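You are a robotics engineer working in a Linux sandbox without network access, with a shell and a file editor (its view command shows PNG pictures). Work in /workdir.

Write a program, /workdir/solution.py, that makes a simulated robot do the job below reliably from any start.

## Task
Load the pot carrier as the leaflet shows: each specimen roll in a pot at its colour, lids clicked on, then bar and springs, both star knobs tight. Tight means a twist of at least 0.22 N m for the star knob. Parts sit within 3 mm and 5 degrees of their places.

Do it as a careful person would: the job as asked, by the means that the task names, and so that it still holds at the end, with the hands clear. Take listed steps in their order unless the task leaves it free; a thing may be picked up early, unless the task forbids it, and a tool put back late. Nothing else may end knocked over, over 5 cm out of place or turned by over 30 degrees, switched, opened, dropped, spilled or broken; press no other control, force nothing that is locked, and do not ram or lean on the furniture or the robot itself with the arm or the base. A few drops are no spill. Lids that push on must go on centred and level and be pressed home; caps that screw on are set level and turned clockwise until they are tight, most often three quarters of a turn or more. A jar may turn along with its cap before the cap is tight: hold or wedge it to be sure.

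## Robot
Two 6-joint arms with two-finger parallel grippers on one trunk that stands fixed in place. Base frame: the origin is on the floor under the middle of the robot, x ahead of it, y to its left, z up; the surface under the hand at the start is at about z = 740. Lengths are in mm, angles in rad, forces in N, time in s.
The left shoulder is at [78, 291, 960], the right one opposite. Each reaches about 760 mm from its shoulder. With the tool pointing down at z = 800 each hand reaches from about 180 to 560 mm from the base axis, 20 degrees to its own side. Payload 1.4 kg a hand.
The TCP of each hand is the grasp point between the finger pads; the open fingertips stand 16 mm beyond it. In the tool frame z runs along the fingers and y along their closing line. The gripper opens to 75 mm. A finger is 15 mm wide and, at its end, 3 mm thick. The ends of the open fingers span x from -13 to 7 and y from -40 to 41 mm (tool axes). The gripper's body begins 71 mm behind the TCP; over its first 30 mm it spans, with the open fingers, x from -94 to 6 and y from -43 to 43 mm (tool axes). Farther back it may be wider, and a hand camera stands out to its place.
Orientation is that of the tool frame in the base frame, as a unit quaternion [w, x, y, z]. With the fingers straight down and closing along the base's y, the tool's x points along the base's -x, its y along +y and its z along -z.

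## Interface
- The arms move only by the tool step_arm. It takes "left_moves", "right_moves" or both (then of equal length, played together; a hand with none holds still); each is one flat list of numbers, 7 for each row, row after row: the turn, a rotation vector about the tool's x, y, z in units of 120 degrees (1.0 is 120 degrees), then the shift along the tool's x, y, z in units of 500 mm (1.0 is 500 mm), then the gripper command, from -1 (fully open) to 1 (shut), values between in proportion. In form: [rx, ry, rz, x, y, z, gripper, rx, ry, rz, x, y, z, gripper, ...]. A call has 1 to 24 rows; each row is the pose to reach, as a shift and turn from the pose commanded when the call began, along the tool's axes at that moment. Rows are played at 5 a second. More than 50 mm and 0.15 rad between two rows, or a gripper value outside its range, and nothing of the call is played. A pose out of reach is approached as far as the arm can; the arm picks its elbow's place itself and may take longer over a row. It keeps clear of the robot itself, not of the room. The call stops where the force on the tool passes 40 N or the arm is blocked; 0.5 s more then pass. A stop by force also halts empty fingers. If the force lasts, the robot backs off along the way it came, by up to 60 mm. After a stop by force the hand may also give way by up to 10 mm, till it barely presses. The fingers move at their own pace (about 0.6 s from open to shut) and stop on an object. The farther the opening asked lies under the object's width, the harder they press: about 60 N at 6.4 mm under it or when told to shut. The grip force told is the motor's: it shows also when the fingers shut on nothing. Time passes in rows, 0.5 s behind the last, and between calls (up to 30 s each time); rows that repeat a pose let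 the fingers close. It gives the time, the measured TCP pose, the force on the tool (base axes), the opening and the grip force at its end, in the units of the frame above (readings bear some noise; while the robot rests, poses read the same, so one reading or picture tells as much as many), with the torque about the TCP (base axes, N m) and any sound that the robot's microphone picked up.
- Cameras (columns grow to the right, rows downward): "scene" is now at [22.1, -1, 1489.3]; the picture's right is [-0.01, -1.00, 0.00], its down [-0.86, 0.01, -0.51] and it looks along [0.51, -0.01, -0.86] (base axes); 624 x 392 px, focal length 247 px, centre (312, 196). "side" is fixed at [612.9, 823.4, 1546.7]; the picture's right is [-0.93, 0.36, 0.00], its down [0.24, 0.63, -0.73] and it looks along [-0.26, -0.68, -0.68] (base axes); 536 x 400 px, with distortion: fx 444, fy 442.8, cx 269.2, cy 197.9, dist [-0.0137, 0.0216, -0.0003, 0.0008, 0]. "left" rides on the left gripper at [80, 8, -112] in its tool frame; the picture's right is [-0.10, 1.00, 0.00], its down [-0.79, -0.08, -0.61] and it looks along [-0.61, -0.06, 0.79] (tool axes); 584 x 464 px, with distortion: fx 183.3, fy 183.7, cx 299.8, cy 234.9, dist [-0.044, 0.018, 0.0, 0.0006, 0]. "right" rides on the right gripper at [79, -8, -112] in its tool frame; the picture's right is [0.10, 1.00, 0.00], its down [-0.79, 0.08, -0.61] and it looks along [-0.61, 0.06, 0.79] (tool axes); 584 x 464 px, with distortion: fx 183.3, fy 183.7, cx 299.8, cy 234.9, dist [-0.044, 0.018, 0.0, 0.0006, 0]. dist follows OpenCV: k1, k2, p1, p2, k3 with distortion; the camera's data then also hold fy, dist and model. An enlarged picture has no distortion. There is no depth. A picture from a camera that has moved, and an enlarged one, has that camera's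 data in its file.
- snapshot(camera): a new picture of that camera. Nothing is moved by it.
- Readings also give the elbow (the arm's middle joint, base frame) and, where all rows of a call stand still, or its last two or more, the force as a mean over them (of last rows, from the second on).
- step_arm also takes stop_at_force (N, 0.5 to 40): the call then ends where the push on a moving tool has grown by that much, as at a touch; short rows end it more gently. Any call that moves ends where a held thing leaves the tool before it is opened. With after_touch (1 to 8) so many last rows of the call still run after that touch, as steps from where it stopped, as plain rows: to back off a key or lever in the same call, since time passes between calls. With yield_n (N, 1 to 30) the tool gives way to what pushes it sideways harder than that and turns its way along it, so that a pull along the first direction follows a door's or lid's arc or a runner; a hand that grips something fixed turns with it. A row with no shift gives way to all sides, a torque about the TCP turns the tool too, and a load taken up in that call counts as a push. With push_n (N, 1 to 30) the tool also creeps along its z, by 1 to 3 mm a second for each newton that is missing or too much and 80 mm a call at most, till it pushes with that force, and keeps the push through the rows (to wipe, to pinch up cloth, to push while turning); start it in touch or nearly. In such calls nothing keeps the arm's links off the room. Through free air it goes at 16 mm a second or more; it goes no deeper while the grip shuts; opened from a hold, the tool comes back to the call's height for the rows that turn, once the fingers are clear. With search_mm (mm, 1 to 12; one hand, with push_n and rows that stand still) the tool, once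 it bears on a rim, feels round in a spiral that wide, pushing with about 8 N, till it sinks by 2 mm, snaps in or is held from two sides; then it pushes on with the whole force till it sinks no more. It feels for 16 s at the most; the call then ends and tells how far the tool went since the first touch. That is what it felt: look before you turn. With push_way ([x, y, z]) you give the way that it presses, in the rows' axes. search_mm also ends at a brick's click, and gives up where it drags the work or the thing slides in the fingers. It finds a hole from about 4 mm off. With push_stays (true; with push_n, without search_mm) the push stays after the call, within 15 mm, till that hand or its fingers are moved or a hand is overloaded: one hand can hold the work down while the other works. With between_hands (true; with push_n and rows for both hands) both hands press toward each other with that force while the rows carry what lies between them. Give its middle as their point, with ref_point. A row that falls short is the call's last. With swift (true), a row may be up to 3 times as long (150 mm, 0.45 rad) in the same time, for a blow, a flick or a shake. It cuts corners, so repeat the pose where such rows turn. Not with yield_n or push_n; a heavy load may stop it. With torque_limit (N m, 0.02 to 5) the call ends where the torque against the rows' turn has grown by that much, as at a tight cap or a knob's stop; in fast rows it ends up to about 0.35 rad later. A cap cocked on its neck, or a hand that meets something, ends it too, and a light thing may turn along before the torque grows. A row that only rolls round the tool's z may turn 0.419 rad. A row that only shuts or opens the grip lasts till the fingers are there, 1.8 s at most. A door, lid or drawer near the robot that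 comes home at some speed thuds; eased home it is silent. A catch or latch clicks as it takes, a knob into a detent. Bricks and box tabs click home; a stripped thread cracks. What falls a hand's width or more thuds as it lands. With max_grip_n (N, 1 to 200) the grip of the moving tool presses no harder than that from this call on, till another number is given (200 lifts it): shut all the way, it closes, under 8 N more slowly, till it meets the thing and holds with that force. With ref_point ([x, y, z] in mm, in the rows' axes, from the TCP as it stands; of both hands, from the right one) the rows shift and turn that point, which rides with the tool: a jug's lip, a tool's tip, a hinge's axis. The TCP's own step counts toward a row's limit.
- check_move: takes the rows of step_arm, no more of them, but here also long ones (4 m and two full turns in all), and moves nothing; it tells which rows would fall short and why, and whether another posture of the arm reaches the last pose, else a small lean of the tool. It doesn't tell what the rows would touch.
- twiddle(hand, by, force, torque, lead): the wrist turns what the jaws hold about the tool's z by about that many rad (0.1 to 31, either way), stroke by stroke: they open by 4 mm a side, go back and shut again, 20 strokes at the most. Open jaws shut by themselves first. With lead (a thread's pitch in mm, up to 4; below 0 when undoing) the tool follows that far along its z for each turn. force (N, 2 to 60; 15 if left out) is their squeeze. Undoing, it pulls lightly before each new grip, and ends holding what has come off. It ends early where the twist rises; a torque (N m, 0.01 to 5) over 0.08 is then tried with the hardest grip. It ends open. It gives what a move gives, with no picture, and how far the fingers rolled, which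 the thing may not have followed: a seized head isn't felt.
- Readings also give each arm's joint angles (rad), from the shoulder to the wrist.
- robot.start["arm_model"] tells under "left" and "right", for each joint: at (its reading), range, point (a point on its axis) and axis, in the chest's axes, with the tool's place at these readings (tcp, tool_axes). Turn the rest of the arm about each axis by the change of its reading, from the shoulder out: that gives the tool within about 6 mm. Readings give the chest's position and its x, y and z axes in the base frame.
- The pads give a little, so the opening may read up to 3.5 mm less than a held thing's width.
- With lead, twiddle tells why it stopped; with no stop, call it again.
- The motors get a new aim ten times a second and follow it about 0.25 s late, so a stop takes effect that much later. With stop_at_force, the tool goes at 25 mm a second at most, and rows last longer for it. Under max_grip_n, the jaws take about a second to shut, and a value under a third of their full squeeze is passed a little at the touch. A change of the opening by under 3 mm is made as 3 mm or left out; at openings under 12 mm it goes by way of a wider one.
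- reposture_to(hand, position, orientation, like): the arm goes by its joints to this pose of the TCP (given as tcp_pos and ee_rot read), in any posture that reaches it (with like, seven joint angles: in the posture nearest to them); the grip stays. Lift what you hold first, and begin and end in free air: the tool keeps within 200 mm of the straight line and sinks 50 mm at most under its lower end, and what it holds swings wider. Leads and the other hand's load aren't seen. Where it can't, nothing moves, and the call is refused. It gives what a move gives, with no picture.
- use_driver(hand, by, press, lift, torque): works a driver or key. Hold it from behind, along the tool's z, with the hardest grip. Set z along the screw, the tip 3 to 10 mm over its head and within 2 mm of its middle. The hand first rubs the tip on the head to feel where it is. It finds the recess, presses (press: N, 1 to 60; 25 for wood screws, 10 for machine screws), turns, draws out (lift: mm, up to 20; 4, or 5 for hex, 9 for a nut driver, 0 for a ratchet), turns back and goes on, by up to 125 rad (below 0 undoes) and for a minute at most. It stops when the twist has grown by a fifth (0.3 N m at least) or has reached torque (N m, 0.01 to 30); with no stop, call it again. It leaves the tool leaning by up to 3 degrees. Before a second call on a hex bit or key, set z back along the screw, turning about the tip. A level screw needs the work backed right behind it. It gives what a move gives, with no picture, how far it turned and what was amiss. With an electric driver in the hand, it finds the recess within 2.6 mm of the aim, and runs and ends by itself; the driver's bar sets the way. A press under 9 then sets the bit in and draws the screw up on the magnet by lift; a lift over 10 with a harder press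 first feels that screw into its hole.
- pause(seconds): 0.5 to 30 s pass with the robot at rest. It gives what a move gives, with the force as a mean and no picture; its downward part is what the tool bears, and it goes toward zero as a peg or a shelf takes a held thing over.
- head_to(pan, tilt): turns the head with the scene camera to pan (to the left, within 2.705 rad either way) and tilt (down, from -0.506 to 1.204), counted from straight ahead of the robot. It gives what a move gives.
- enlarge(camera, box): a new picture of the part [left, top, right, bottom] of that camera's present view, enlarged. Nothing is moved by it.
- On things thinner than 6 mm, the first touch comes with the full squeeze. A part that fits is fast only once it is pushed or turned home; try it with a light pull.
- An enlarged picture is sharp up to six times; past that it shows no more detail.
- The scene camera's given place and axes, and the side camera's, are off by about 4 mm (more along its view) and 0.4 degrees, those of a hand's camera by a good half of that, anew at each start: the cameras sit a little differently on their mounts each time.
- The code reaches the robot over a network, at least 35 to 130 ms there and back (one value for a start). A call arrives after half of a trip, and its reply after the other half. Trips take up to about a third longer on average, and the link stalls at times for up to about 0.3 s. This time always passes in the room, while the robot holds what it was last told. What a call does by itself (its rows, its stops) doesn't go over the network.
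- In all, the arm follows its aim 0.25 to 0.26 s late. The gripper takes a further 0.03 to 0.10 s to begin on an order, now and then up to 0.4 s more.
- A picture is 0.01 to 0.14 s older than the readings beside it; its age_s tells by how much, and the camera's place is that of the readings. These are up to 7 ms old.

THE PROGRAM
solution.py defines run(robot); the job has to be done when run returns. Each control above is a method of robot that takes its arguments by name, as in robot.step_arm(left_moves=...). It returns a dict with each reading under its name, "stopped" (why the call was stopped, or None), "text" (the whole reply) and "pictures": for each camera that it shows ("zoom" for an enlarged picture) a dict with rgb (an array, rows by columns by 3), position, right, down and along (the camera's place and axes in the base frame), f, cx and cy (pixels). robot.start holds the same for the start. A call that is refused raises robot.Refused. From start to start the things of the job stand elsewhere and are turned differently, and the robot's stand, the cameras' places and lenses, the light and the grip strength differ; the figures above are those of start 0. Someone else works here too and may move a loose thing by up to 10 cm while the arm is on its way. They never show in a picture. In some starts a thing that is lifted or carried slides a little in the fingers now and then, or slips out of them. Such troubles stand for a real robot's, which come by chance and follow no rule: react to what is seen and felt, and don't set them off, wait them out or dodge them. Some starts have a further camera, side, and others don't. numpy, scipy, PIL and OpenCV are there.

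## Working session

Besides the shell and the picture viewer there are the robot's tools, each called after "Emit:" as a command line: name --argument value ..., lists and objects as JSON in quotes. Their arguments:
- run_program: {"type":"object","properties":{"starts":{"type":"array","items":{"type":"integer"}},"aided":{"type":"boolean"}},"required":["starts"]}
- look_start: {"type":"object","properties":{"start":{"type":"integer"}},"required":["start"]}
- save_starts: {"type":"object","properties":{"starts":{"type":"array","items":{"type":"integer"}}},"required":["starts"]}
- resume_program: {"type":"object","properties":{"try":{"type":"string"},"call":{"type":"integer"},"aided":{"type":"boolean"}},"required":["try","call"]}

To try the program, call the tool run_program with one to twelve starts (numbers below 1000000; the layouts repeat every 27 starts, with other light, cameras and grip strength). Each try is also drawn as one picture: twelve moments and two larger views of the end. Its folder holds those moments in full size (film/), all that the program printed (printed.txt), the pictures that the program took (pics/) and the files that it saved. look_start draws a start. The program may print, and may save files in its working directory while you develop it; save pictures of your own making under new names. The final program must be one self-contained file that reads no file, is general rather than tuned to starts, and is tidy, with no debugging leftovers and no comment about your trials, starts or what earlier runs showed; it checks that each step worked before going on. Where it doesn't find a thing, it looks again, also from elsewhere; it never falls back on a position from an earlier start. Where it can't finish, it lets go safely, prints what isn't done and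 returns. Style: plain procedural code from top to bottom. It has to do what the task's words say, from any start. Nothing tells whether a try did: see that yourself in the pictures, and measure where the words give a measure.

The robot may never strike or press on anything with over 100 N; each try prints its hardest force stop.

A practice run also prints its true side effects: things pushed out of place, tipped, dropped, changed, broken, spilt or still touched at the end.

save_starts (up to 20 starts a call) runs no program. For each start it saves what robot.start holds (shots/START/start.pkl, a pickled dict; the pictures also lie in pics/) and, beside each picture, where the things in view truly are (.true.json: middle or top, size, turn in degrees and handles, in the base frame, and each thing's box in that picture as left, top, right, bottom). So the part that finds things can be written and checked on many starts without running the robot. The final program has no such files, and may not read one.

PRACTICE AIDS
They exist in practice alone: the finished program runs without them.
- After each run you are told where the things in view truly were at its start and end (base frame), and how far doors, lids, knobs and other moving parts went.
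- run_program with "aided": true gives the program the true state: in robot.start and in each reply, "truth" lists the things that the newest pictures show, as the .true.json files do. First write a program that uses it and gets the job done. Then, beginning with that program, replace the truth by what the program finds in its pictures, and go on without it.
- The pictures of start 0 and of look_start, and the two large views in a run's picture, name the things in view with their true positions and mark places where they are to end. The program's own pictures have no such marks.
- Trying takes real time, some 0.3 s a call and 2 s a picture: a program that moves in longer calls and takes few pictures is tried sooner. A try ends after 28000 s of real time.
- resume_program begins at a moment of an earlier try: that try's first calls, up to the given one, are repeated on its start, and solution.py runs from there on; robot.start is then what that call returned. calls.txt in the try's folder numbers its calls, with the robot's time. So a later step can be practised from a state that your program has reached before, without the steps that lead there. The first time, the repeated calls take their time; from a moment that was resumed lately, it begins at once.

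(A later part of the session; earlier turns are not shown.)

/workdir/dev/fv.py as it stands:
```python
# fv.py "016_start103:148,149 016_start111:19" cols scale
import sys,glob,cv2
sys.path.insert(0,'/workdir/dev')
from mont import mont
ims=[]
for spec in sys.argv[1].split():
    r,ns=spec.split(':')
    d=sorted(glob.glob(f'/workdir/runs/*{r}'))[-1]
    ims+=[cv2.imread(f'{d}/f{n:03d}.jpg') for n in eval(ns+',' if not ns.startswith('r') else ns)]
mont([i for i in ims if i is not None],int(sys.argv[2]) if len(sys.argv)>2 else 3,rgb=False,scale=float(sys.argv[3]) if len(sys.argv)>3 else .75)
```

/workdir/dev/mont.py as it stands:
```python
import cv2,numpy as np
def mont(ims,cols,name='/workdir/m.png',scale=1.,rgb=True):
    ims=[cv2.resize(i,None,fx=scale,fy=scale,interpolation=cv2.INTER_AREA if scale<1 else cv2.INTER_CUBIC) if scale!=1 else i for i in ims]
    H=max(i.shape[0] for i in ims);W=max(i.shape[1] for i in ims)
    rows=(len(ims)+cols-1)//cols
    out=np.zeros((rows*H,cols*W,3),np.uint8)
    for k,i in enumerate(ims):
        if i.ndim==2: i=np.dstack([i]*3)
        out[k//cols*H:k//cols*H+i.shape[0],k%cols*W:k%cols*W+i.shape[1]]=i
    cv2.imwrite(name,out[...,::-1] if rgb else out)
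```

```bash
cd /workdir; awk '$2>1675 && $2<1756' runs/027_start145/joints.txt | awk '{printf "%s %s n%s aim", $1,$2,$4; for(i=6;i<=11;i++) printf " %.1f",$i; printf " | read"; for(i=12;i<=17;i++) printf " %.1f",$i; printf " | goal"; for(i=18;i<=23;i++) printf " %.1f",$i; printf " | sag"; for(i=24;i<=29;i++) printf " %.1f",$i; print " "$NF}' | head -50; python3 dev/fv.py "027_start145:436,437,438,440,442,444,446,448,450,452,454,456" 4 0.7
```

```text
1275 1676.2 n24 aim 8.5 27.9 40.2 -106.2 2.0 2.8 | read 8.3 27.0 40.5 -103.7 1.3 3.4 | goal 35.2 54.5 -46.3 -45.2 4.7 7.6 | sag 0.1 0.4 -0.2 -1.7 0.8 -1.1 bring_over
1276 1681.6 n24 aim 35.5 41.1 12.0 -91.9 4.8 5.7 | read 35.4 41.5 12.8 -90.7 4.7 5.6 | goal 35.2 54.5 -46.3 -45.2 4.7 7.6 | sag 0.1 0.4 -0.2 -1.7 0.8 -1.1 bring_over
1277 1686.9 n24 aim 35.2 55.0 -46.7 -46.9 5.6 6.6 | read 35.5 56.7 -48.9 -44.2 5.6 6.5 | goal 35.2 54.5 -46.3 -45.2 4.7 7.6 | sag 0.1 0.4 -0.2 -1.7 0.8 -1.1 bring_over
1284 1688.9 n2 aim 35.4 62.7 -61.4 -38.1 5.5 6.4 | read 35.6 66.1 -64.8 -33.9 5.6 6.4 | goal 35.6 62.8 -61.7 -36.1 5.0 7.1 | sag 0.0 -0.2 0.5 -2.0 0.6 -0.8 settle
1285 1689.9 n2 aim 35.4 67.9 -69.9 -32.8 5.6 6.2 | read 35.5 70.5 -71.1 -30.6 5.7 6.5 | goal 35.6 68.9 -71.5 -30.3 5.3 6.7 | sag 0.0 -1.1 1.3 -2.6 0.4 -0.6 settle
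1286 1691.0 n2 aim 35.5 69.1 -69.9 -33.1 5.9 6.0 | read 35.6 68.7 -72.1 -33.3 5.7 6.1 | goal 35.6 70.5 -71.1 -30.6 5.7 6.5 | sag 0.0 -1.6 1.2 -2.5 0.3 -0.5 settle
1287 1691.9 n2 aim 35.5 67.8 -69.9 -35.0 5.9 5.8 | read 35.6 70.4 -74.2 -31.6 6.0 6.0 | goal 35.6 68.7 -72.1 -33.3 5.7 6.1 | sag 0.0 -1.1 1.5 -1.7 0.3 -0.4 settle
1288 1692.9 n2 aim 35.5 69.0 -69.9 -33.8 6.2 5.7 | read 35.6 71.9 -74.2 -31.5 7.0 6.0 | goal 35.6 70.4 -74.2 -31.6 6.0 6.0 | sag 0.0 -1.5 2.1 -2.2 0.2 -0.4 settle
1289 1693.9 n2 aim 35.5 70.0 -69.9 -33.7 6.8 5.7 | read 35.6 69.8 -70.8 -34.2 7.1 5.8 | goal 35.6 71.9 -74.2 -31.5 7.0 6.0 | sag 0.0 -1.9 2.1 -2.2 -0.1 -0.4 settle
1290 1695.0 n2 aim 35.5 68.5 -69.8 -35.7 6.9 5.5 | read 35.6 68.0 -71.4 -35.3 6.9 5.5 | goal 35.6 69.8 -70.8 -34.2 7.1 5.8 | sag 0.0 -1.4 1.2 -1.5 -0.1 -0.3 settle
1293 1696.2 n2 aim 35.5 67.3 -69.9 -36.5 6.8 5.3 | read 35.7 69.5 -74.9 -33.1 6.8 5.4 | goal 35.6 68.0 -71.4 -35.3 6.9 5.5 | sag 0.0 -0.9 1.3 -1.2 -0.0 -0.2 settle
1294 1697.2 n2 aim 35.5 68.3 -69.9 -34.9 6.7 5.3 | read 35.5 69.8 -69.4 -33.2 6.8 5.5 | goal 35.6 69.5 -74.9 -33.1 6.8 5.4 | sag 0.0 -1.3 2.3 -1.8 -0.0 -0.2 settle
1295 1698.2 n2 aim 35.5 68.5 -68.8 -35.0 6.7 5.3 | read 35.6 68.0 -67.7 -34.9 6.8 5.5 | goal 35.6 69.8 -69.4 -33.2 6.8 5.5 | sag 0.0 -1.4 0.8 -1.8 -0.0 -0.2 settle
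1296 1699.2 n2 aim 35.5 67.2 -67.6 -36.2 6.7 5.3 | read 35.8 69.0 -69.7 -34.2 7.0 5.3 | goal 35.6 68.0 -67.7 -34.9 6.8 5.5 | sag 0.0 -0.8 0.3 -1.3 -0.0 -0.2 settle
1297 1700.1 n2 aim 35.5 68.0 -69.0 -35.7 6.9 5.2 | read 35.7 68.2 -70.5 -34.7 7.1 5.2 | goal 35.7 69.0 -69.7 -34.2 7.0 5.3 | sag 0.0 -1.1 0.8 -1.5 -0.1 -0.2 settle
1298 1701.1 n2 aim 35.5 67.4 -69.6 -36.0 6.9 5.1 | read 35.8 69.9 -74.8 -32.1 6.9 4.9 | goal 35.7 68.2 -70.5 -34.7 7.1 5.2 | sag 0.0 -0.9 1.1 -1.3 -0.1 -0.2 settle
1299 1702.1 n2 aim 35.5 68.6 -69.9 -34.2 6.8 4.9 | read 35.7 67.4 -67.8 -34.3 6.9 5.1 | goal 35.7 69.9 -74.8 -32.1 6.9 4.9 | sag 0.0 -1.4 2.3 -2.1 -0.0 -0.1 settle
1302 1703.4 n2 aim 35.5 66.8 -67.6 -35.7 6.8 5.0 | read 35.6 69.1 -71.0 -32.6 7.1 5.0 | goal 35.7 67.4 -67.8 -34.3 6.9 5.1 | sag 0.0 -0.7 0.3 -1.5 -0.0 -0.1 settle
1303 1704.4 n2 aim 35.5 68.1 -69.9 -34.5 7.0 5.0 | read 35.7 70.4 -73.2 -31.4 7.0 5.0 | goal 35.7 69.1 -71.0 -32.6 7.1 5.0 | sag 0.0 -1.2 1.2 -1.9 -0.1 -0.1 settle
1304 1705.3 n2 aim 35.5 69.0 -69.9 -33.7 6.8 4.9 | read 35.7 68.4 -68.7 -34.1 7.0 4.9 | goal 35.7 70.4 -73.2 -31.4 7.0 5.0 | sag 0.0 -1.5 1.8 -2.3 -0.1 -0.1 settle
1305 1706.3 n2 aim 35.5 67.5 -68.3 -35.6 6.8 4.9 | read 35.7 70.8 -73.8 -31.4 7.1 4.9 | goal 35.7 68.4 -68.7 -34.1 7.0 4.9 | sag 0.0 -1.0 0.6 -1.5 -0.1 -0.1 settle
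1306 1707.3 n2 aim 35.5 69.3 -69.9 -33.6 6.9 4.9 | read 35.7 70.1 -73.3 -31.6 7.1 5.0 | goal 35.7 70.8 -73.8 -31.4 7.1 4.9 | sag 0.0 -1.6 2.0 -2.3 -0.1 -0.1 settle
1307 1708.3 n2 aim 35.5 68.8 -69.9 -33.8 6.9 5.0 | read 35.9 68.5 -71.8 -33.7 7.0 5.0 | goal 35.7 70.1 -73.3 -31.6 7.1 5.0 | sag 0.0 -1.4 1.9 -2.2 -0.1 -0.1 settle
1308 1709.2 n2 aim 35.6 67.6 -69.9 -35.3 6.9 5.0 | read 35.7 68.7 -74.9 -34.3 7.1 5.1 | goal 35.8 68.5 -71.8 -33.7 7.0 5.0 | sag -0.0 -1.0 1.4 -1.6 -0.1 -0.1 settle
1311 1710.5 n2 aim 35.6 67.8 -69.9 -35.8 6.9 5.0 | read 35.7 69.6 -72.1 -33.1 7.2 5.1 | goal 35.8 68.7 -74.9 -34.3 7.1 5.1 | sag -0.0 -1.1 2.3 -1.4 -0.1 -0.1 settle
1312 1711.7 n2 aim 35.6 68.4 -69.9 -34.9 7.0 5.1 | read 35.6 72.0 -74.1 -31.6 7.0 5.1 | goal 35.8 69.6 -72.1 -33.1 7.2 5.1 | sag -0.0 -1.3 1.5 -1.8 -0.1 -0.1 settle
1313 1712.7 n2 aim 35.5 70.1 -69.9 -33.8 6.9 5.0 | read 35.7 73.1 -72.7 -30.6 7.0 5.2 | goal 35.7 72.0 -74.1 -31.6 7.0 5.1 | sag 0.0 -2.0 2.1 -2.2 -0.1 -0.1 settle
1314 1713.7 n2 aim 35.5 70.9 -69.9 -33.0 6.8 5.1 | read 35.7 72.8 -73.6 -29.9 7.0 5.2 | goal 35.7 73.1 -72.7 -30.6 7.0 5.2 | sag 0.0 -2.3 1.7 -2.5 -0.1 -0.2 settle
1315 1714.6 n2 aim 35.5 70.7 -69.9 -32.6 6.8 5.1 | read 35.8 68.1 -67.3 -36.3 6.9 5.2 | goal 35.7 72.8 -73.6 -29.9 7.0 5.2 | sag 0.0 -2.2 1.9 -2.7 -0.1 -0.2 settle
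1316 1715.6 n2 aim 35.5 70.4 -69.9 -32.4 6.3 5.6 | read 35.7 70.4 -72.1 -33.0 6.7 5.7 | goal 35.6 71.1 -74.7 -31.6 6.4 5.7 | sag 0.0 -0.9 0.2 -0.9 -0.1 -0.1 settle
1317 1716.6 n2 aim 35.5 69.8 -69.9 -33.5 6.5 5.6 | read 35.8 69.3 -70.0 -33.7 6.8 5.7 | goal 35.7 70.4 -72.1 -33.0 6.7 5.7 | sag -0.0 -0.7 -0.5 -0.5 -0.1 -0.1 settle
1318 1717.5 n2 aim 35.5 68.7 -69.9 -34.2 6.7 5.6 | read 35.7 68.9 -73.4 -32.9 6.8 5.4 | goal 35.7 69.3 -70.0 -33.7 6.8 5.7 | sag -0.0 -0.4 -1.1 -0.3 -0.2 -0.1 insert
1319 1718.5 n2 aim 35.5 68.3 -69.9 -33.2 6.6 5.2 | read 35.8 71.8 -74.2 -30.3 6.7 5.1 | goal 35.7 68.9 -73.4 -32.9 6.8 5.4 | sag -0.0 -0.4 -1.1 -0.3 -0.2 -0.1 insert
1320 1719.5 n2 aim 35.5 71.2 -69.9 -30.6 6.5 4.9 | read 35.8 68.6 -68.9 -33.8 6.8 4.9 | goal 35.7 71.8 -74.2 -30.3 6.7 5.1 | sag -0.0 -0.4 -1.1 -0.3 -0.2 -0.1 settle
1321 1720.5 n2 aim 35.5 68.9 -69.9 -33.1 6.6 4.8 | read 35.9 69.9 -74.1 -30.6 6.8 4.7 | goal 35.7 68.6 -68.9 -33.8 6.8 4.9 | sag -0.0 0.5 -2.6 0.7 -0.2 -0.1 settle
1322 1721.4 n2 aim 35.6 69.8 -69.9 -30.8 6.6 4.6 | read 35.8 71.7 -75.4 -28.3 6.7 4.6 | goal 35.8 69.9 -74.1 -30.6 6.8 4.7 | sag -0.0 0.2 -1.1 -0.2 -0.2 -0.0 settle
1323 1722.6 n2 aim 35.6 71.1 -69.9 -29.1 6.5 4.5 | read 35.7 71.0 -75.0 -29.1 6.7 4.6 | goal 35.8 71.7 -75.4 -28.3 6.7 4.6 | sag -0.0 -0.3 -0.8 -0.9 -0.2 -0.0 settle
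1324 1723.6 n2 aim 35.6 70.6 -69.9 -29.7 6.5 4.5 | read 35.8 70.3 -73.3 -29.2 6.7 4.6 | goal 35.8 71.0 -75.0 -29.1 6.7 4.6 | sag -0.0 -0.2 -0.9 -0.6 -0.2 -0.0 settle
1325 1724.5 n2 aim 35.6 70.1 -69.9 -29.8 6.5 4.5 | read 35.8 70.0 -72.1 -28.9 6.7 4.6 | goal 35.8 70.3 -73.3 -29.2 6.7 4.6 | sag -0.0 0.1 -1.3 -0.6 -0.2 -0.0 settle
1326 1725.6 n2 aim 35.6 69.9 -69.9 -29.6 6.5 4.5 | read 35.8 71.4 -75.5 -27.0 6.7 4.6 | goal 35.8 70.0 -72.1 -28.9 6.7 4.6 | sag -0.0 0.1 -1.7 -0.7 -0.2 0.0 settle
1329 1726.9 n2 aim 35.6 70.9 -69.9 -28.2 6.5 4.5 | read 35.9 73.8 -75.8 -24.9 6.6 4.5 | goal 35.8 71.4 -75.5 -27.0 6.7 4.6 | sag -0.0 -0.3 -0.7 -1.2 -0.2 -0.0 settle
1330 1727.9 n2 aim 35.6 72.6 -69.9 -26.7 6.4 4.5 | read 35.8 73.1 -77.5 -25.8 6.6 4.5 | goal 35.8 73.8 -75.8 -24.9 6.6 4.5 | sag -0.0 -0.9 -0.7 -1.8 -0.1 0.0 settle
1331 1728.9 n2 aim 35.6 72.1 -69.9 -27.3 6.4 4.5 | read 35.8 70.3 -74.1 -28.8 6.8 4.5 | goal 35.8 73.1 -77.5 -25.8 6.6 4.5 | sag -0.0 -0.7 -0.2 -1.6 -0.1 0.0 settle
1332 1729.8 n2 aim 35.6 70.1 -69.9 -29.5 6.6 4.5 | read 35.8 70.1 -76.0 -28.4 6.7 4.3 | goal 35.8 70.3 -74.1 -28.8 6.8 4.5 | sag -0.0 0.0 -1.1 -0.7 -0.2 0.0 settle
1333 1730.8 n2 aim 35.6 69.9 -69.9 -29.2 6.5 4.3 | read 35.8 71.3 -75.1 -27.0 6.7 4.2 | goal 35.8 70.1 -76.0 -28.4 6.7 4.3 | sag -0.0 0.1 -0.6 -0.8 -0.2 0.1 settle
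1334 1731.8 n2 aim 35.6 70.9 -69.9 -28.2 6.5 4.3 | read 35.8 74.0 -76.5 -24.6 6.7 4.3 | goal 35.8 71.3 -75.1 -27.0 6.7 4.2 | sag -0.0 -0.3 -0.9 -1.2 -0.2 0.1 settle
1335 1732.8 n2 aim 35.6 72.8 -69.9 -26.5 6.5 4.3 | read 35.8 74.3 -76.5 -24.5 6.7 4.3 | goal 35.8 74.0 -76.5 -24.6 6.7 4.3 | sag -0.0 -1.0 -0.5 -1.9 -0.2 0.1 settle
1338 1734.1 n2 aim 35.6 73.0 -69.9 -26.4 6.5 4.3 | read 35.8 70.7 -70.7 -30.5 6.7 4.3 | goal 35.8 74.3 -76.5 -24.5 6.7 4.3 | sag -0.0 -1.1 -0.5 -1.9 -0.2 0.1 settle
1339 1735.0 n2 aim 35.6 70.4 -69.9 -30.7 6.5 4.3 | read 35.8 71.3 -74.5 -30.6 6.8 4.3 | goal 35.8 70.7 -70.7 -30.5 6.7 4.3 | sag -0.0 -0.1 -2.1 -0.3 -0.2 0.1 settle
1340 1736.0 n2 aim 35.6 70.8 -69.9 -30.8 6.6 4.3 | read 35.7 67.1 -67.1 -35.8 6.8 4.3 | goal 35.8 71.3 -74.5 -30.6 6.8 4.3 | sag -0.0 -0.2 -1.0 -0.2 -0.2 0.1 settle
```

View /workdir/m.png

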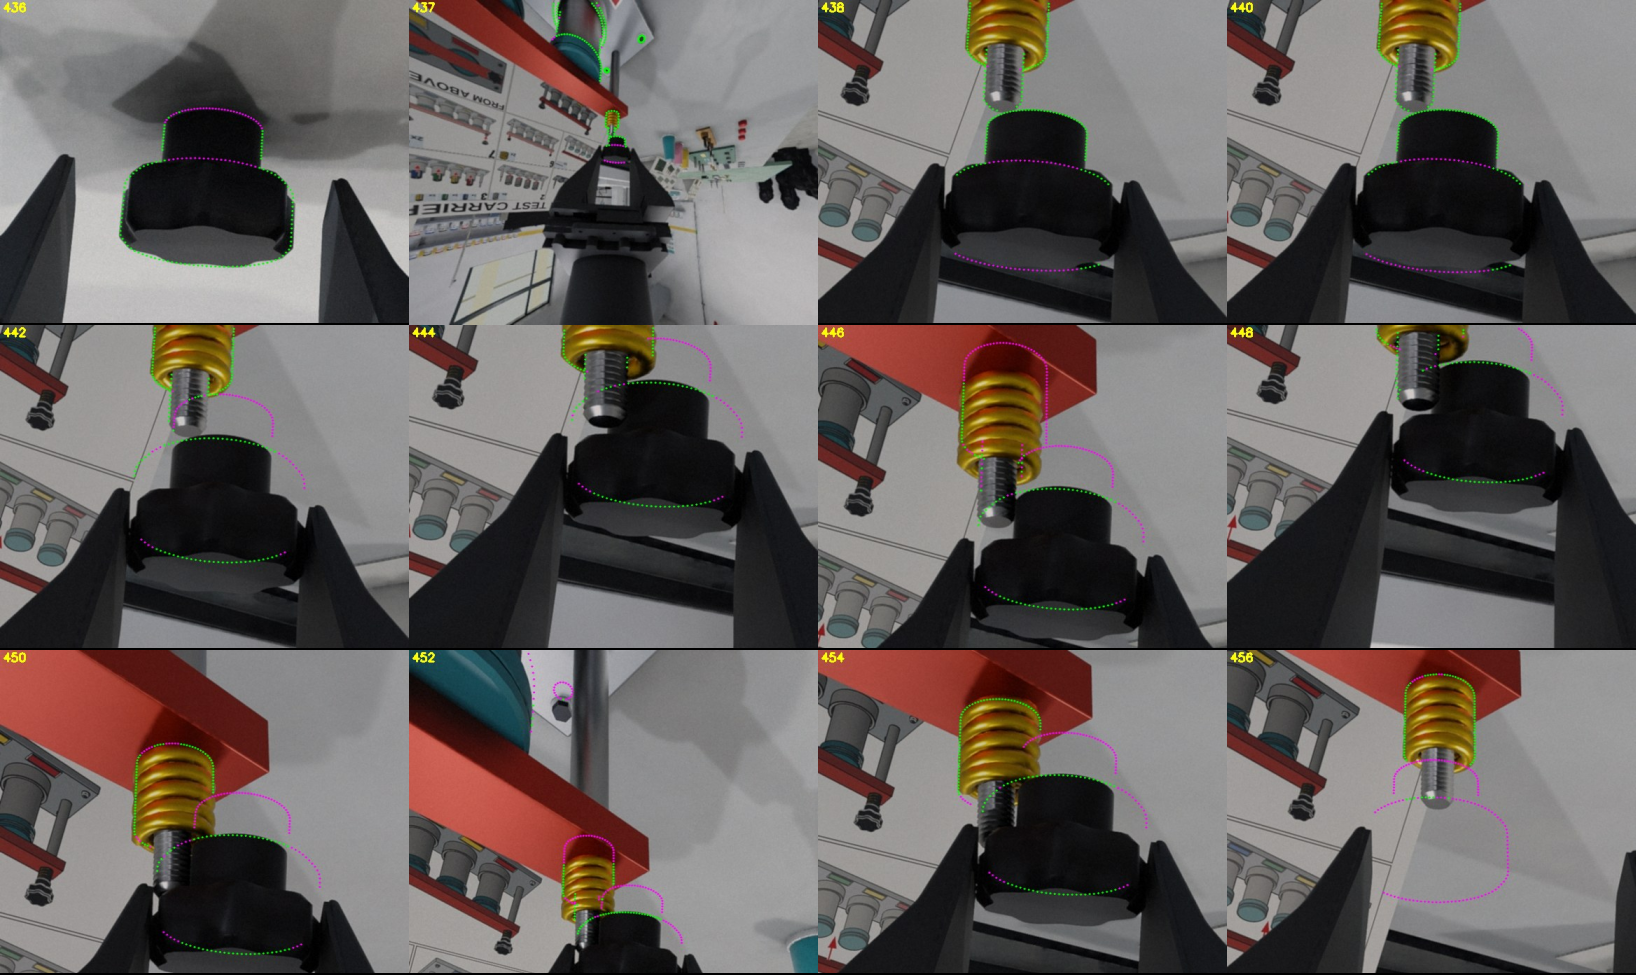

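```bash
cd /workdir; n=$(grep -n "fetch spring" runs/027_start143/log.txt | head -1 | cut -d: -f1); sed -n "$((n-14)),$((n+75))p" runs/027_start143/log.txt | cut -c1-170
```

```text
   head 278 {'bar': (0.48, 1.0)}
   head 280 {'bar': (0.38, 1.0)}
   settle 2 0.7
   peck 0 10 [ 0.56 -0.14  2.93]
   down [ 0.13 -2.18 -5.73]
   look 281 {}
   in hand 0.5 True [ 0.01 -0.03 -0.62] [-0.12 -0.02  0.18]
   head 283 {'bar': (0.47, 1.0)}
   head 285 {'bar': (0.38, 1.0)}
   call 789 t 1118.7 right 6 {'max_grip_n': 14} F [-0.1, 0.7, -3.4] M [0.0, -0.01, 0.02] w 27.8 18.2 None []
   bar down 18.52700653066347 27.8 [-1.0, -1.1, 3.7]
   look 287 {'lid 1': (0.53, 0.89), 'lid 4': (0.5, 0.81)}
placed bar True [0. 0. 0.] [0. 0. 0.] 1127.4
checkpoint load_bar0 1127.4 cpu 79 rss 250
fetch spring 1 [ 276.38 -509.46  750.  ] 0 1.38 right [-36.  35.] False
   way 0.46 [[514.0, -132.0, 889.0], [514.0, -132.0, 903.0], [287.0, -482.0, 906.0], [286.0, -482.0, 852.0]]
   look 289 {'spring 1': (1.0, 0.99)}
   head 291 {'bar': (0.64, 0.16)}
   look 293 {'spring 1': (1.0, 0.99)}
   settle 1 1.11
   look 295 {'spring 1': (1.0, 0.95)}
   settle 3 0.83
   call 814 t 1153.0 right 6 {'max_grip_n': 15} F [-0.8, -0.5, 0.7] M [0.02, 0.01, 0.0] w 17.2 15.4 None []
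   yaw 0 0.68
   low way [36, 36, 35, 35, 35, 35, 35, 35, 35, 35, 35, 35, 35, 35, 35, 35, 35, 35, 35, 45, 68, 90, 115, 139, 161, 179, 181]
   look 297 {'bar': (0.75, 0.25), 'spring 1': (0.46, 0.88)}
   in hand 0.5 True [ 0.03 -0.    0.71] [ 0.   -0.23  0.  ]
   settle 2 0.36
   look 299 {'bar': (0.75, 0.5), 'spring 1': (0.46, 0.94)}
   in hand 0.5 True [-0.04  0.01  0.79] [-0.   -0.44  0.  ]
   settle 0 0.29
   peck 0 31.0 [ 0.64  0.5  29.47]
   settle 0 0.38
   look 301 {'bar': (0.75, 0.5), 'spring 1': (0.45, 0.94)}
   in hand 0.5 True [-0.09  0.01  0.89] [-0.  -0.6  0. ]
   settle 1 0.36
   peck 1 31.0 [ 0.59  0.67 31.15]
   settle 5 0.59
   peck 2 31.0 [ 5.45  3.14 31.62]
   settle 6 0.23
   peck 3 31.0 [-0.15  0.91 29.37]
   settle 3 0.76
   look 303 {'bar': (0.75, 0.42), 'spring 1': (0.45, 1.0)}
   in hand 0.5 True [-0.16  0.02  0.97] [ 0.   -0.78  0.  ]
   settle 3 0.48
   peck 4 31.0 [ 5.48  5.29 32.  ]
   settle 5 0.36
   peck 5 31.0 [ 0.85 -0.5  29.55]
   settle 5 0.7
   peck 6 31.0 [ 0.43  1.01 30.72]
   settle 6 1.01
   peck 7 31.0 [ 4.28  1.38 31.76]
   settle 4 0.54
   look 305 {'bar': (0.75, 0.5), 'spring 1': (0.45, 1.0)}
   in hand 0.5 True [-0.19  0.02  1.21] [ 0.   -0.85  0.  ]
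   settle 5 0.78
   peck 8 31.0 [ 6.54  3.16 31.8 ]
   settle 5 0.37
   peck 9 31.0 [-0.81  0.64 29.78]
   settle 5 0.76
   peck 10 31.0 [ 3.37  5.37 31.49]
   settle 6 1.0
   peck 11 31.0 [ 1.19 -0.61 29.06]
   settle 3 0.49
   look 307 {'bar': (0.75, 0.5), 'spring 1': (0.45, 0.98)}
   in hand 0.5 True [-0.23  0.02  1.43] [ 0.   -0.99  0.  ]
   settle 3 0.79
   peck 12 31.0 [ 4.63  3.95 31.76]
   settle 5 0.65
   peck 13 31.0 [ 0.78 -0.14 29.14]
   settle 4 0.71
   peck 14 31.0 [ 1.37  4.38 31.55]
   settle 3 0.75
   peck 15 31.0 [ 4.87  0.49 31.51]
MISHAP the spring 1 does not go in 1304.9 {'call': 636, 'pic': 307}
   low way [194, 188, 165, 143, 122, 101, 77, 52, 34, 34, 34, 34, 34, 34, 34, 34, 34, 34, 34, 34, 34, 34, 34, 34, 34, 34, 38]
   look 309 {'spring 1': (0.44, 0.83)}
   in hand 0.5 True [-0.26  0.02  1.69] [ 0.01 -0.99  0.  ]
   settle 1 0.79
   look 311 {'spring 1': (1.0, 0.98)}
   way 0.43 [[285.0, -482.0, 790.0], [286.0, -483.0, 847.0], [-67.0, -517.0, 1003.0], [-67.0, -517.0, 1003.0]]
fetch spring 2 [ 317.72 -330.54  750.  ] 0 2.55 right [-60.  35.] False
   way 0.43 [[-69.0, -515.0, 1003.0], [-69.0, -515.0, 1003.0], [321.0, -305.0, 852.0], [321.0, -305.0, 852.0]]
   look 320 {'spring 2': (1.0, 1.0), 'knob 2': (1.0, 0.84)}
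   head 322 {'bar': (0.59, 0.09)}
   look 324 {'spring 2': (1.0, 0.97), 'knob 2': (0.37, 0.51)}
   settle 1 2.15
   look 326 {'spring 2': (1.0, 0.95)}
   settle 0 0.81
   call 983 t 1371.0 right 6 {'max_grip_n': 15} F [0.9, 1.3, 0.8] M [0.0, -0.04, 0.02] w 17.2 13.4 None []
```

```bash
cd /workdir; python3 dev/fv.py "027_start143:281,283,285,287,291,296,297,299,301,303,305,307" 4 0.7; grep -n "peck\|down\|MISHAP\|placed\|fetch" runs/027_start143/log.txt | tail -52 | cut -c1-110
```

```text
724:   peck 3 31.0 [ 0.1   0.99 29.27]
732:   peck 4 31.0 [ 5.02  4.22 31.53]
734:   peck 5 31.0 [ 0.97 -0.63 29.3 ]
736:   peck 6 31.0 [ 0.24  1.12 31.68]
738:   peck 7 31.0 [ 1.42 -0.21 30.77]
743:   peck 8 31.0 [ 6.71  2.33 31.15]
745:   peck 9 31.0 [-0.27  0.96 29.41]
747:   peck 10 31.0 [ 4.9   6.14 31.99]
749:   peck 11 31.0 [ 4.64  0.63 30.99]
754:   peck 12 31.0 [ 5.13  4.55 31.44]
756:   peck 13 31.0 [ 0.85  0.33 29.16]
758:   peck 14 31.0 [ 2.86  5.74 31.17]
760:   peck 15 31.0 [ 6.22  1.73 31.24]
761:MISHAP the spring 1 does not go in 2203.2 {'call': 1229, 'pic': 433}
768:fetch spring 2 [ 316.96 -333.1   750.  ] 0 4.05 right [-60.  35.] False
785:   peck 0 31.0 [ 1.15  1.07 29.23]
790:   peck 1 31.0 [ 1.34  1.27 29.47]
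792:   peck 2 31.0 [ 2.32 -0.13 29.01]
794:   peck 3 31.0 [ 0.4   1.26 28.7 ]
799:   peck 4 31.0 [ 1.42  1.08 28.99]
801:   peck 5 31.0 [ 1.85  0.42 28.89]
803:   peck 6 31.0 [ 0.19  1.56 28.76]
805:   peck 7 31.0 [ 0.63 -0.9  23.65]
806:   down [ 1.14 -0.56 -0.54]
808:placed spring 2 True [ 0.22 -0.66  0.52] [0. 0. 0.] 2359.3
810:fetch spring 1 [ 277.62 -511.08  750.  ] 0 1.74 right [-12.  10.] False
827:   peck 0 31.0 [ 1.3  -0.31 25.12]
828:   down [ 1.75 -0.3  13.8 ]
833:   peck 1 31.0 [-0.01 -0.62 23.01]
834:   down [ 0.13 -1.05 -0.14]
836:placed spring 1 True [ 0.46 -0.83  0.36] [0. 0. 0.] 2429.4
838:fetch knob 1 [ 419.83 -399.18  752.5 ] 0 0.6 right [ 0. 35.] False
855:   peck 0 5.0 [-0.75 -0.21  3.61]
860:   peck 1 5.0 [-0.01  0.29  4.14]
862:   peck 2 5.0 [ 0.52 -0.98  3.61]
864:   peck 3 5.0 [-0.88  0.59  4.53]
869:   peck 4 5.0 [1.91 3.15 5.24]
871:   peck 5 5.0 [ 0.63 -1.4   3.44]
873:   peck 6 5.0 [1.71 3.17 5.29]
875:   peck 7 5.0 [ 0.77 -1.18  4.23]
880:   peck 8 5.0 [4.88 2.2  4.85]
882:   peck 9 5.0 [0.22 2.41 5.14]
884:   peck 10 5.0 [3.17 4.63 4.95]
886:   peck 11 5.0 [ 0.89 -1.99  3.48]
891:   peck 12 5.0 [5.06 3.4  4.94]
893:   peck 13 5.0 [-0.41 -0.87  1.38]
894:   down [-0.53 -1.5   1.44]
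897:placed knob 1 True [ 0.05 -0.04  1.52] [0. 0. 0.] 2604.4
986:fetch knob 2 [ 300.44 -394.16  752.5 ] 0 0.15 right [-24.  15.] False
1004:   peck 0 5.0 [0.3  0.31 1.31]
1005:   down [0.24 0.3  1.35]
1008:placed knob 2 True [-0.02 -0.04  0.57] [0. 0. 0.] 3074.5
```

View /workdir/m.png

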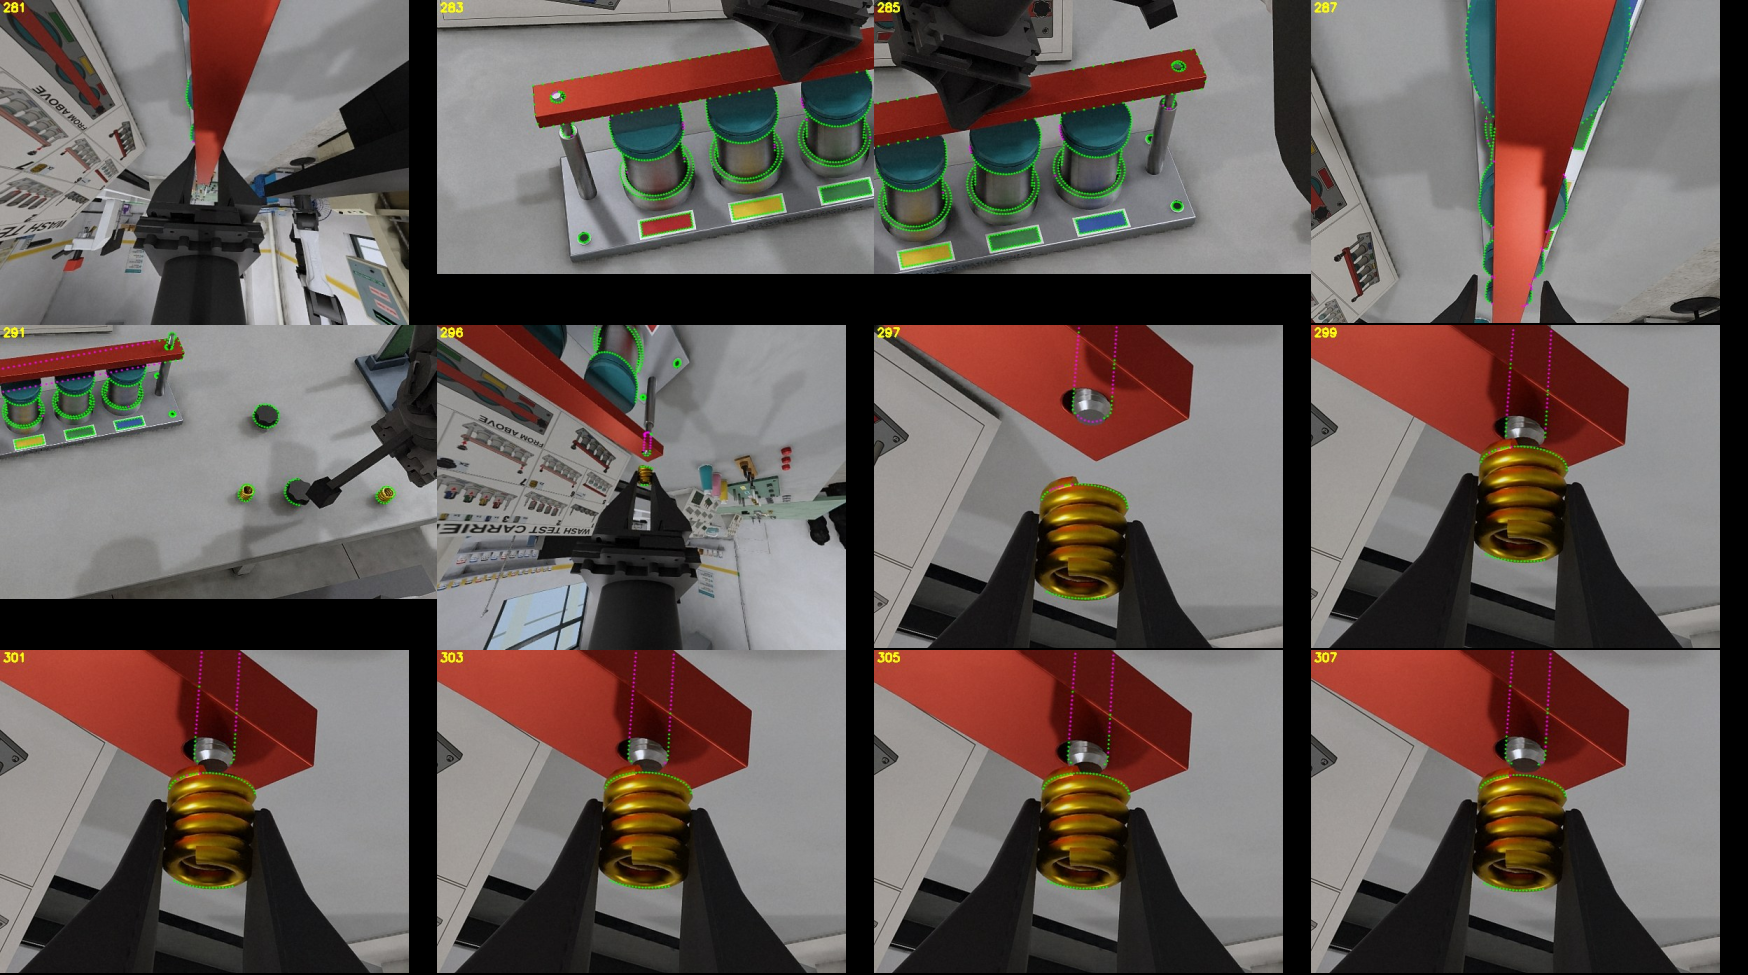

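```bash
cd /workdir; for d in runs/02[67]_*; do grep -B1 -A4 'in hand 0.5 False' $d/log.txt | grep -v settle | awk -v d=$d '/look/{l=$2; s=$0} /in hand/{print d, l, $0, substr(s,length(s)-28)}' | head -6; done | cut -c6-150; echo; for d in runs/02[67]_*; do awk -v d=$d '/look/{l=$2} /in hand/{s=$0; gsub(/[\[\]]/," ",s); split(s,a," "); if (a[5]^2+a[7]^2>6 || a[9]^2>9) print d,l,$0}' $d/log.txt | head -4; done | cut -c6-150
```

```text
026_start115 99    in hand 0.5 False [0.12 0.11 1.01] [-0.06 -0.36  0.  ]  0.5), 'pot 3': (0.72, 0.25)}
026_start115 101    in hand 4 True [-0.29  0.22  2.01] [ 0.01 -0.75  0.  ]  0.5), 'pot 3': (0.71, 0.67)}
026_start115 201    in hand 0.5 False [0.41 0.1  0.76] [0.06 0.08 0.  ] 0.21), 'knob 1': (1.0, 0.56)}
026_start115 203    in hand 4 True [0.23 0.15 0.8 ] [0.1 1.7 0. ] k 203 {'lid 1': (0.72, 0.99)}
026_start115 221    in hand 0.5 False [ 0.72  0.09 -0.04] [0.09 0.49 0.  ] k 221 {'lid 4': (0.74, 0.36)}
026_start115 223    in hand 4 True [ 1.04  0.1  -0.46] [0.15 2.28 0.  ] k 223 {'lid 4': (0.75, 0.98)}
026_start57 325    in hand 0.5 False [ 0.09 -0.19  0.16] [ 0.   -0.22  0.  ] 0.95), 'knob 1': (0.63, 0.3)}
026_start57 327    in hand 4 False [ 0.23 -0.2   0.29] [ 0.01 -1.32  0.  ] 0.95), 'knob 1': (0.63, 0.3)}
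026_start57 329    in hand 8 False [-0.7  -0.27  1.2 ] [ 0.01 -4.52  0.  ] .95), 'knob 1': (0.61, 0.31)}
026_start59 78    in hand 0.5 False [0.2  0.14 0.16] [0.11 0.37 0.  ] 0.97), 'pot 2': (0.85, 0.02)}
026_start59 80    in hand 4 True [-0.16  0.11 -4.69] [ 0.13 -1.22  0.  ] 0.97), 'pot 2': (0.84, 0.78)}
027_start143 115    in hand 0.5 False [0.27 0.19 1.59] [-0.26  0.46  0.  ] k 115 {'pot 1': (0.72, 0.15)}
027_start143 117    in hand 4 True [0.87 0.41 3.21] [-0.28 -0.93  0.  ] ok 117 {'pot 1': (0.7, 0.44)}
027_start143 119    in hand 0.5 False [1.12 0.47 3.46] [-0.3  -0.79  0.  ] k 119 {'pot 1': (0.71, 0.14)}
027_start143 121    in hand 4 False [1.77 0.54 4.64] [-0.33 -2.36  0.  ] k 121 {'pot 1': (0.69, 0.38)}
027_start143 123    in hand 8 True [  2.17   0.31 -10.44] [-0.02 -5.24  0.  ] k 123 {'pot 1': (0.58, 0.53)}
027_start144 62    in hand 0.5 False [0. 0. 0.] [0. 0. 0.] 0.83), 'pot 3': (0.86, 0.05)}
027_start144 64    in hand 4 False [0. 0. 0.] [0. 0. 0.] 0.83), 'pot 3': (0.85, 0.09)}
027_start144 66    in hand 8 False [-0.95  0.12 -0.8 ] [-0.05 -0.91  0.  ] 0.83), 'pot 3': (0.83, 0.09)}
027_start144 68    in hand 0.5 False [ 2.46 -0.01 -4.24] [ -0.01 -15.98   0.  ]  0.88), 'pot 3': (0.68, 0.0)}
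027_start144 70    in hand 4 False [ 1.88  0.02 -7.77] [ -0.05 -18.38   0.  ] 0.87), 'pot 3': (0.75, 0.28)}
027_start144 72    in hand 8 False [ 0.99  0.22 -5.39] [ -0.15 -22.51   0.  ] 0.87), 'pot 3': (0.77, 0.22)}
027_start145 48    in hand 0.5 False [0. 0. 0.] [0. 0. 0.] ok 48 {'pot 1': (0.75, 0.19)}
027_start145 50    in hand 4 False [0. 0. 0.] [0. 0. 0.] ok 50 {'pot 1': (0.69, 0.09)}
027_start145 52    in hand 8 False [-2.4   0.05 -1.4 ] [ -0.01 -12.72   0.  ] ok 52 {'pot 1': (0.76, 0.32)}
027_start145 54    in hand 0.5 False [-3.09  0.11 -1.04] [  0.02 -12.68   0.  ] 0.03), 'pot 1': (0.76, 0.35)}
027_start145 56    in hand 4 False [-3.99  0.16 -0.54] [  0.06 -13.16   0.  ] 0.03), 'pot 1': (0.65, 0.28)}
027_start145 58    in hand 8 True [-12.03  -0.26  -9.85] [  0.08 -16.77   0.  ]  0.03), 'pot 1': (0.65, 0.5)}
027_start147 192    in hand 0.5 False [ 0.22 -0.05 -0.65] [-0.11  0.13  0.  ] k 192 {'lid 4': (0.75, 0.21)}
027_start147 194    in hand 4 True [ 0.06 -0.08 -0.85] [-0.21  2.88  0.  ]  0.94), 'pot 4': (0.31, 0.0)}
027_start153 151    in hand 0.5 False [-0.36  0.06 -1.13] [-0.07 -0.47  0.  ] 51 {'red roll': (0.77, 0.38)}
027_start153 153    in hand 4 True [ 0.18  0.13 -3.41] [-0.12  1.08  0.  ]  153 {'red roll': (0.8, 0.5)}
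027_start65 320    in hand 0.5 False [ 0.09 -0.26 -0.03] [-0.01 -0.26  0.  ] .95), 'knob 1': (0.62, 0.26)}
027_start65 322    in hand 4 False [ 0.33 -0.26  0.14] [-0.03 -2.01  0.  ] .95), 'knob 1': (0.65, 0.28)}
027_start65 324    in hand 8 False [-0.45 -0.31  1.11] [-0.04 -5.72  0.  ] .95), 'knob 1': (0.63, 0.28)}

026_start113 295    in hand 0.5 True [ 0.04  0.01 -1.96] [-0.01  3.41  0.  ]
026_start113 297    in hand 0.5 True [ 0.    0.01 -2.33] [-0.02  3.78  0.  ]
026_start113 299    in hand 0.5 True [-0.02  0.02 -2.12] [-0.04  3.77  0.  ]
026_start57 91    in hand 0.5 True [ 0.91 -0.06 -0.17] [0.01 3.03 0.  ]
026_start57 281    in hand 0.5 True [ 0.66 -0.16 -2.47] [ 0.21 -3.53 -0.08]
026_start57 329    in hand 8 False [-0.7  -0.27  1.2 ] [ 0.01 -4.52  0.  ]
026_start59 80    in hand 4 True [-0.16  0.11 -4.69] [ 0.13 -1.22  0.  ]
026_start59 82    in hand 0.5 True [-0.25  0.1  -4.64] [ 0.14 -1.21  0.  ]
026_start72 345    in hand 0.5 True [ 0.14 -0.07 -0.99] [ 0.18 -3.08  0.28]
026_start72 351    in hand 0.5 True [ 0.44 -0.08 -0.55] [ 0.19 -4.14  0.3 ]
026_start72 357    in hand 0.5 True [ 0.58 -0.09 -0.1 ] [ 0.2  -4.06  0.32]
026_start72 363    in hand 0.5 True [ 0.74 -0.1  -0.14] [ 0.22 -4.63  0.32]
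027_start143 117    in hand 4 True [0.87 0.41 3.21] [-0.28 -0.93  0.  ]
027_start143 119    in hand 0.5 False [1.12 0.47 3.46] [-0.3  -0.79  0.  ]
027_start143 121    in hand 4 False [1.77 0.54 4.64] [-0.33 -2.36  0.  ]
027_start143 123    in hand 8 True [  2.17   0.31 -10.44] [-0.02 -5.24  0.  ]
027_start144 68    in hand 0.5 False [ 2.46 -0.01 -4.24] [ -0.01 -15.98   0.  ]
027_start144 70    in hand 4 False [ 1.88  0.02 -7.77] [ -0.05 -18.38   0.  ]
027_start144 72    in hand 8 False [ 0.99  0.22 -5.39] [ -0.15 -22.51   0.  ]
027_start144 74    in hand 0.5 False [ 0.79  0.23 -5.51] [ -0.17 -22.24   0.  ]
027_start145 52    in hand 8 False [-2.4   0.05 -1.4 ] [ -0.01 -12.72   0.  ]
027_start145 54    in hand 0.5 False [-3.09  0.11 -1.04] [  0.02 -12.68   0.  ]
027_start145 56    in hand 4 False [-3.99  0.16 -0.54] [  0.06 -13.16   0.  ]
027_start145 58    in hand 8 True [-12.03  -0.26  -9.85] [  0.08 -16.77   0.  ]
027_start147 196    in hand 0.5 True [ 0.06 -0.08 -0.81] [-0.28  3.04  0.  ]
027_start148 178    in hand 0.5 True [-0.49 -0.09 -4.33] [0.04 1.09 0.  ]
027_start148 180    in hand 0.5 True [-0.3  -0.09 -4.72] [-0.04  1.39  0.  ]
027_start148 182    in hand 0.5 True [-0.18 -0.1  -4.96] [-0.08  1.43  0.  ]
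027_start153 153    in hand 4 True [ 0.18  0.13 -3.41] [-0.12  1.08  0.  ]
027_start153 155    in hand 0.5 True [ 0.43  0.17 -3.64] [-0.15  1.79  0.  ]
027_start153 157    in hand 0.5 True [ 0.6   0.19 -3.86] [-0.18  2.23  0.  ]
027_start153 159    in hand 0.5 True [ 0.7   0.21 -3.98] [-0.2   2.44  0.  ]
027_start65 269    in hand 0.5 True [ 1.22  0.17 -2.63] [-0.11 -0.26  0.14]
027_start65 274    in hand 0.5 True [ 1.17  0.16 -2.7 ] [-0.1  -0.26  0.13]
027_start65 324    in hand 8 False [-0.45 -0.31  1.11] [-0.04 -5.72  0.  ]
027_start77 233    in hand 0.5 True [ 0.12  0.01 -0.86] [-0.02  3.2   0.  ]
```

```bash
cd /workdir; python3 dev/fv.py "027_start145:46,48,52,58 027_start143:113,115,121,123 026_start115:99,101,201,203 026_start59:78,80 027_start148:178 027_start153:153" 4 0.7; sed -n 22,103p runs/027_start145/log.txt | grep -v "^   look" | cut -c1-150 | head -50
```

```text
   settle 0 0.71
   settle 0 0.46
   call 72 t 133.8 left 6 {'max_grip_n': 45} F [-0.6, -0.3, 1.5] M [0.04, 0.01, 0.01] w 45.0 41.1 None []
   yaw 0 0.43
   low way [87, 85, 82, 82, 82, 90, 114, 137, 145, 145, 136, 112, 96, 92, 89, 82, 82, 82, 82, 82, 94, 100, 112, 112, 114, 114]
   in hand 0.5 False [0. 0. 0.] [0. 0. 0.]
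   in hand 4 False [0. 0. 0.] [0. 0. 0.]
   in hand 8 False [-2.4   0.05 -1.4 ] [ -0.01 -12.72   0.  ]
   settle 6 17.22
   in hand 0.5 False [-3.09  0.11 -1.04] [  0.02 -12.68   0.  ]
   in hand 4 False [-3.99  0.16 -0.54] [  0.06 -13.16   0.  ]
   in hand 8 True [-12.03  -0.26  -9.85] [  0.08 -16.77   0.  ]
   settle 6 33.21
   in hand 0.5 True [-12.43  -0.27  -9.77] [  0.07 -16.55   0.  ]
   settle 6 36.17
   in hand 0.5 False [-12.59  -0.28  -9.6 ] [  0.06 -16.31   0.  ]
   in hand 4 True [-13.46  -0.3   -9.6 ] [  0.04 -14.52   0.  ]
   settle 6 35.18
   peck 0 18.0 [-18.03  13.1   13.19]
   down [-18.81  13.41  10.08]
   settle 6 35.76
   in hand 0.5 False [-13.62  -0.32  -9.48] [  0.02 -14.33   0.  ]
   in hand 4 True [-14.12  -0.33  -9.46] [  0.   -13.53   0.  ]
   settle 6 32.41
   in hand 0.5 False [-14.11  -0.32  -9.49] [ -0.01 -13.75   0.  ]
   in hand 4 True [-14.    -0.32  -9.49] [ -0.03 -14.26   0.  ]
   settle 6 33.3
   in hand 0.5 False [-13.96  -0.31  -9.48] [ -0.04 -14.35   0.  ]
   in hand 4 True [-13.95  -0.3   -9.45] [ -0.06 -14.35   0.  ]
   settle 6 35.43
   peck 1 18.0 [-16.52  11.4   11.36]
   down [-17.52  12.44  10.21]
   settle 6 36.44
   peck 2 18.0 [-18.27  13.59  10.91]
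   down [-18.74  13.8    9.46]
   settle 6 35.41
   peck 3 18.0 [-19.    14.    10.67]
   down [-19.64  15.74   9.53]
   settle 6 38.58
   in hand 0.5 False [-13.91  -0.31  -9.31] [ -0.06 -14.63   0.  ]
   in hand 4 True [-13.89  -0.32  -9.17] [ -0.06 -14.84   0.  ]
   settle 6 39.16
   in hand 0.5 False [-13.84  -0.32  -9.15] [ -0.06 -15.     0.  ]
   in hand 4 True [-13.82  -0.33  -9.13] [ -0.06 -14.96   0.  ]
   settle 6 39.67
   in hand 0.5 False [-13.78  -0.33  -9.13] [ -0.07 -15.08   0.  ]
   in hand 4 True [-13.8   -0.34  -9.14] [ -0.07 -15.     0.  ]
   settle 6 31.39
   peck 4 18.0 [-16.58  15.39   8.24]
   down [-17.    16.36   8.64]
```

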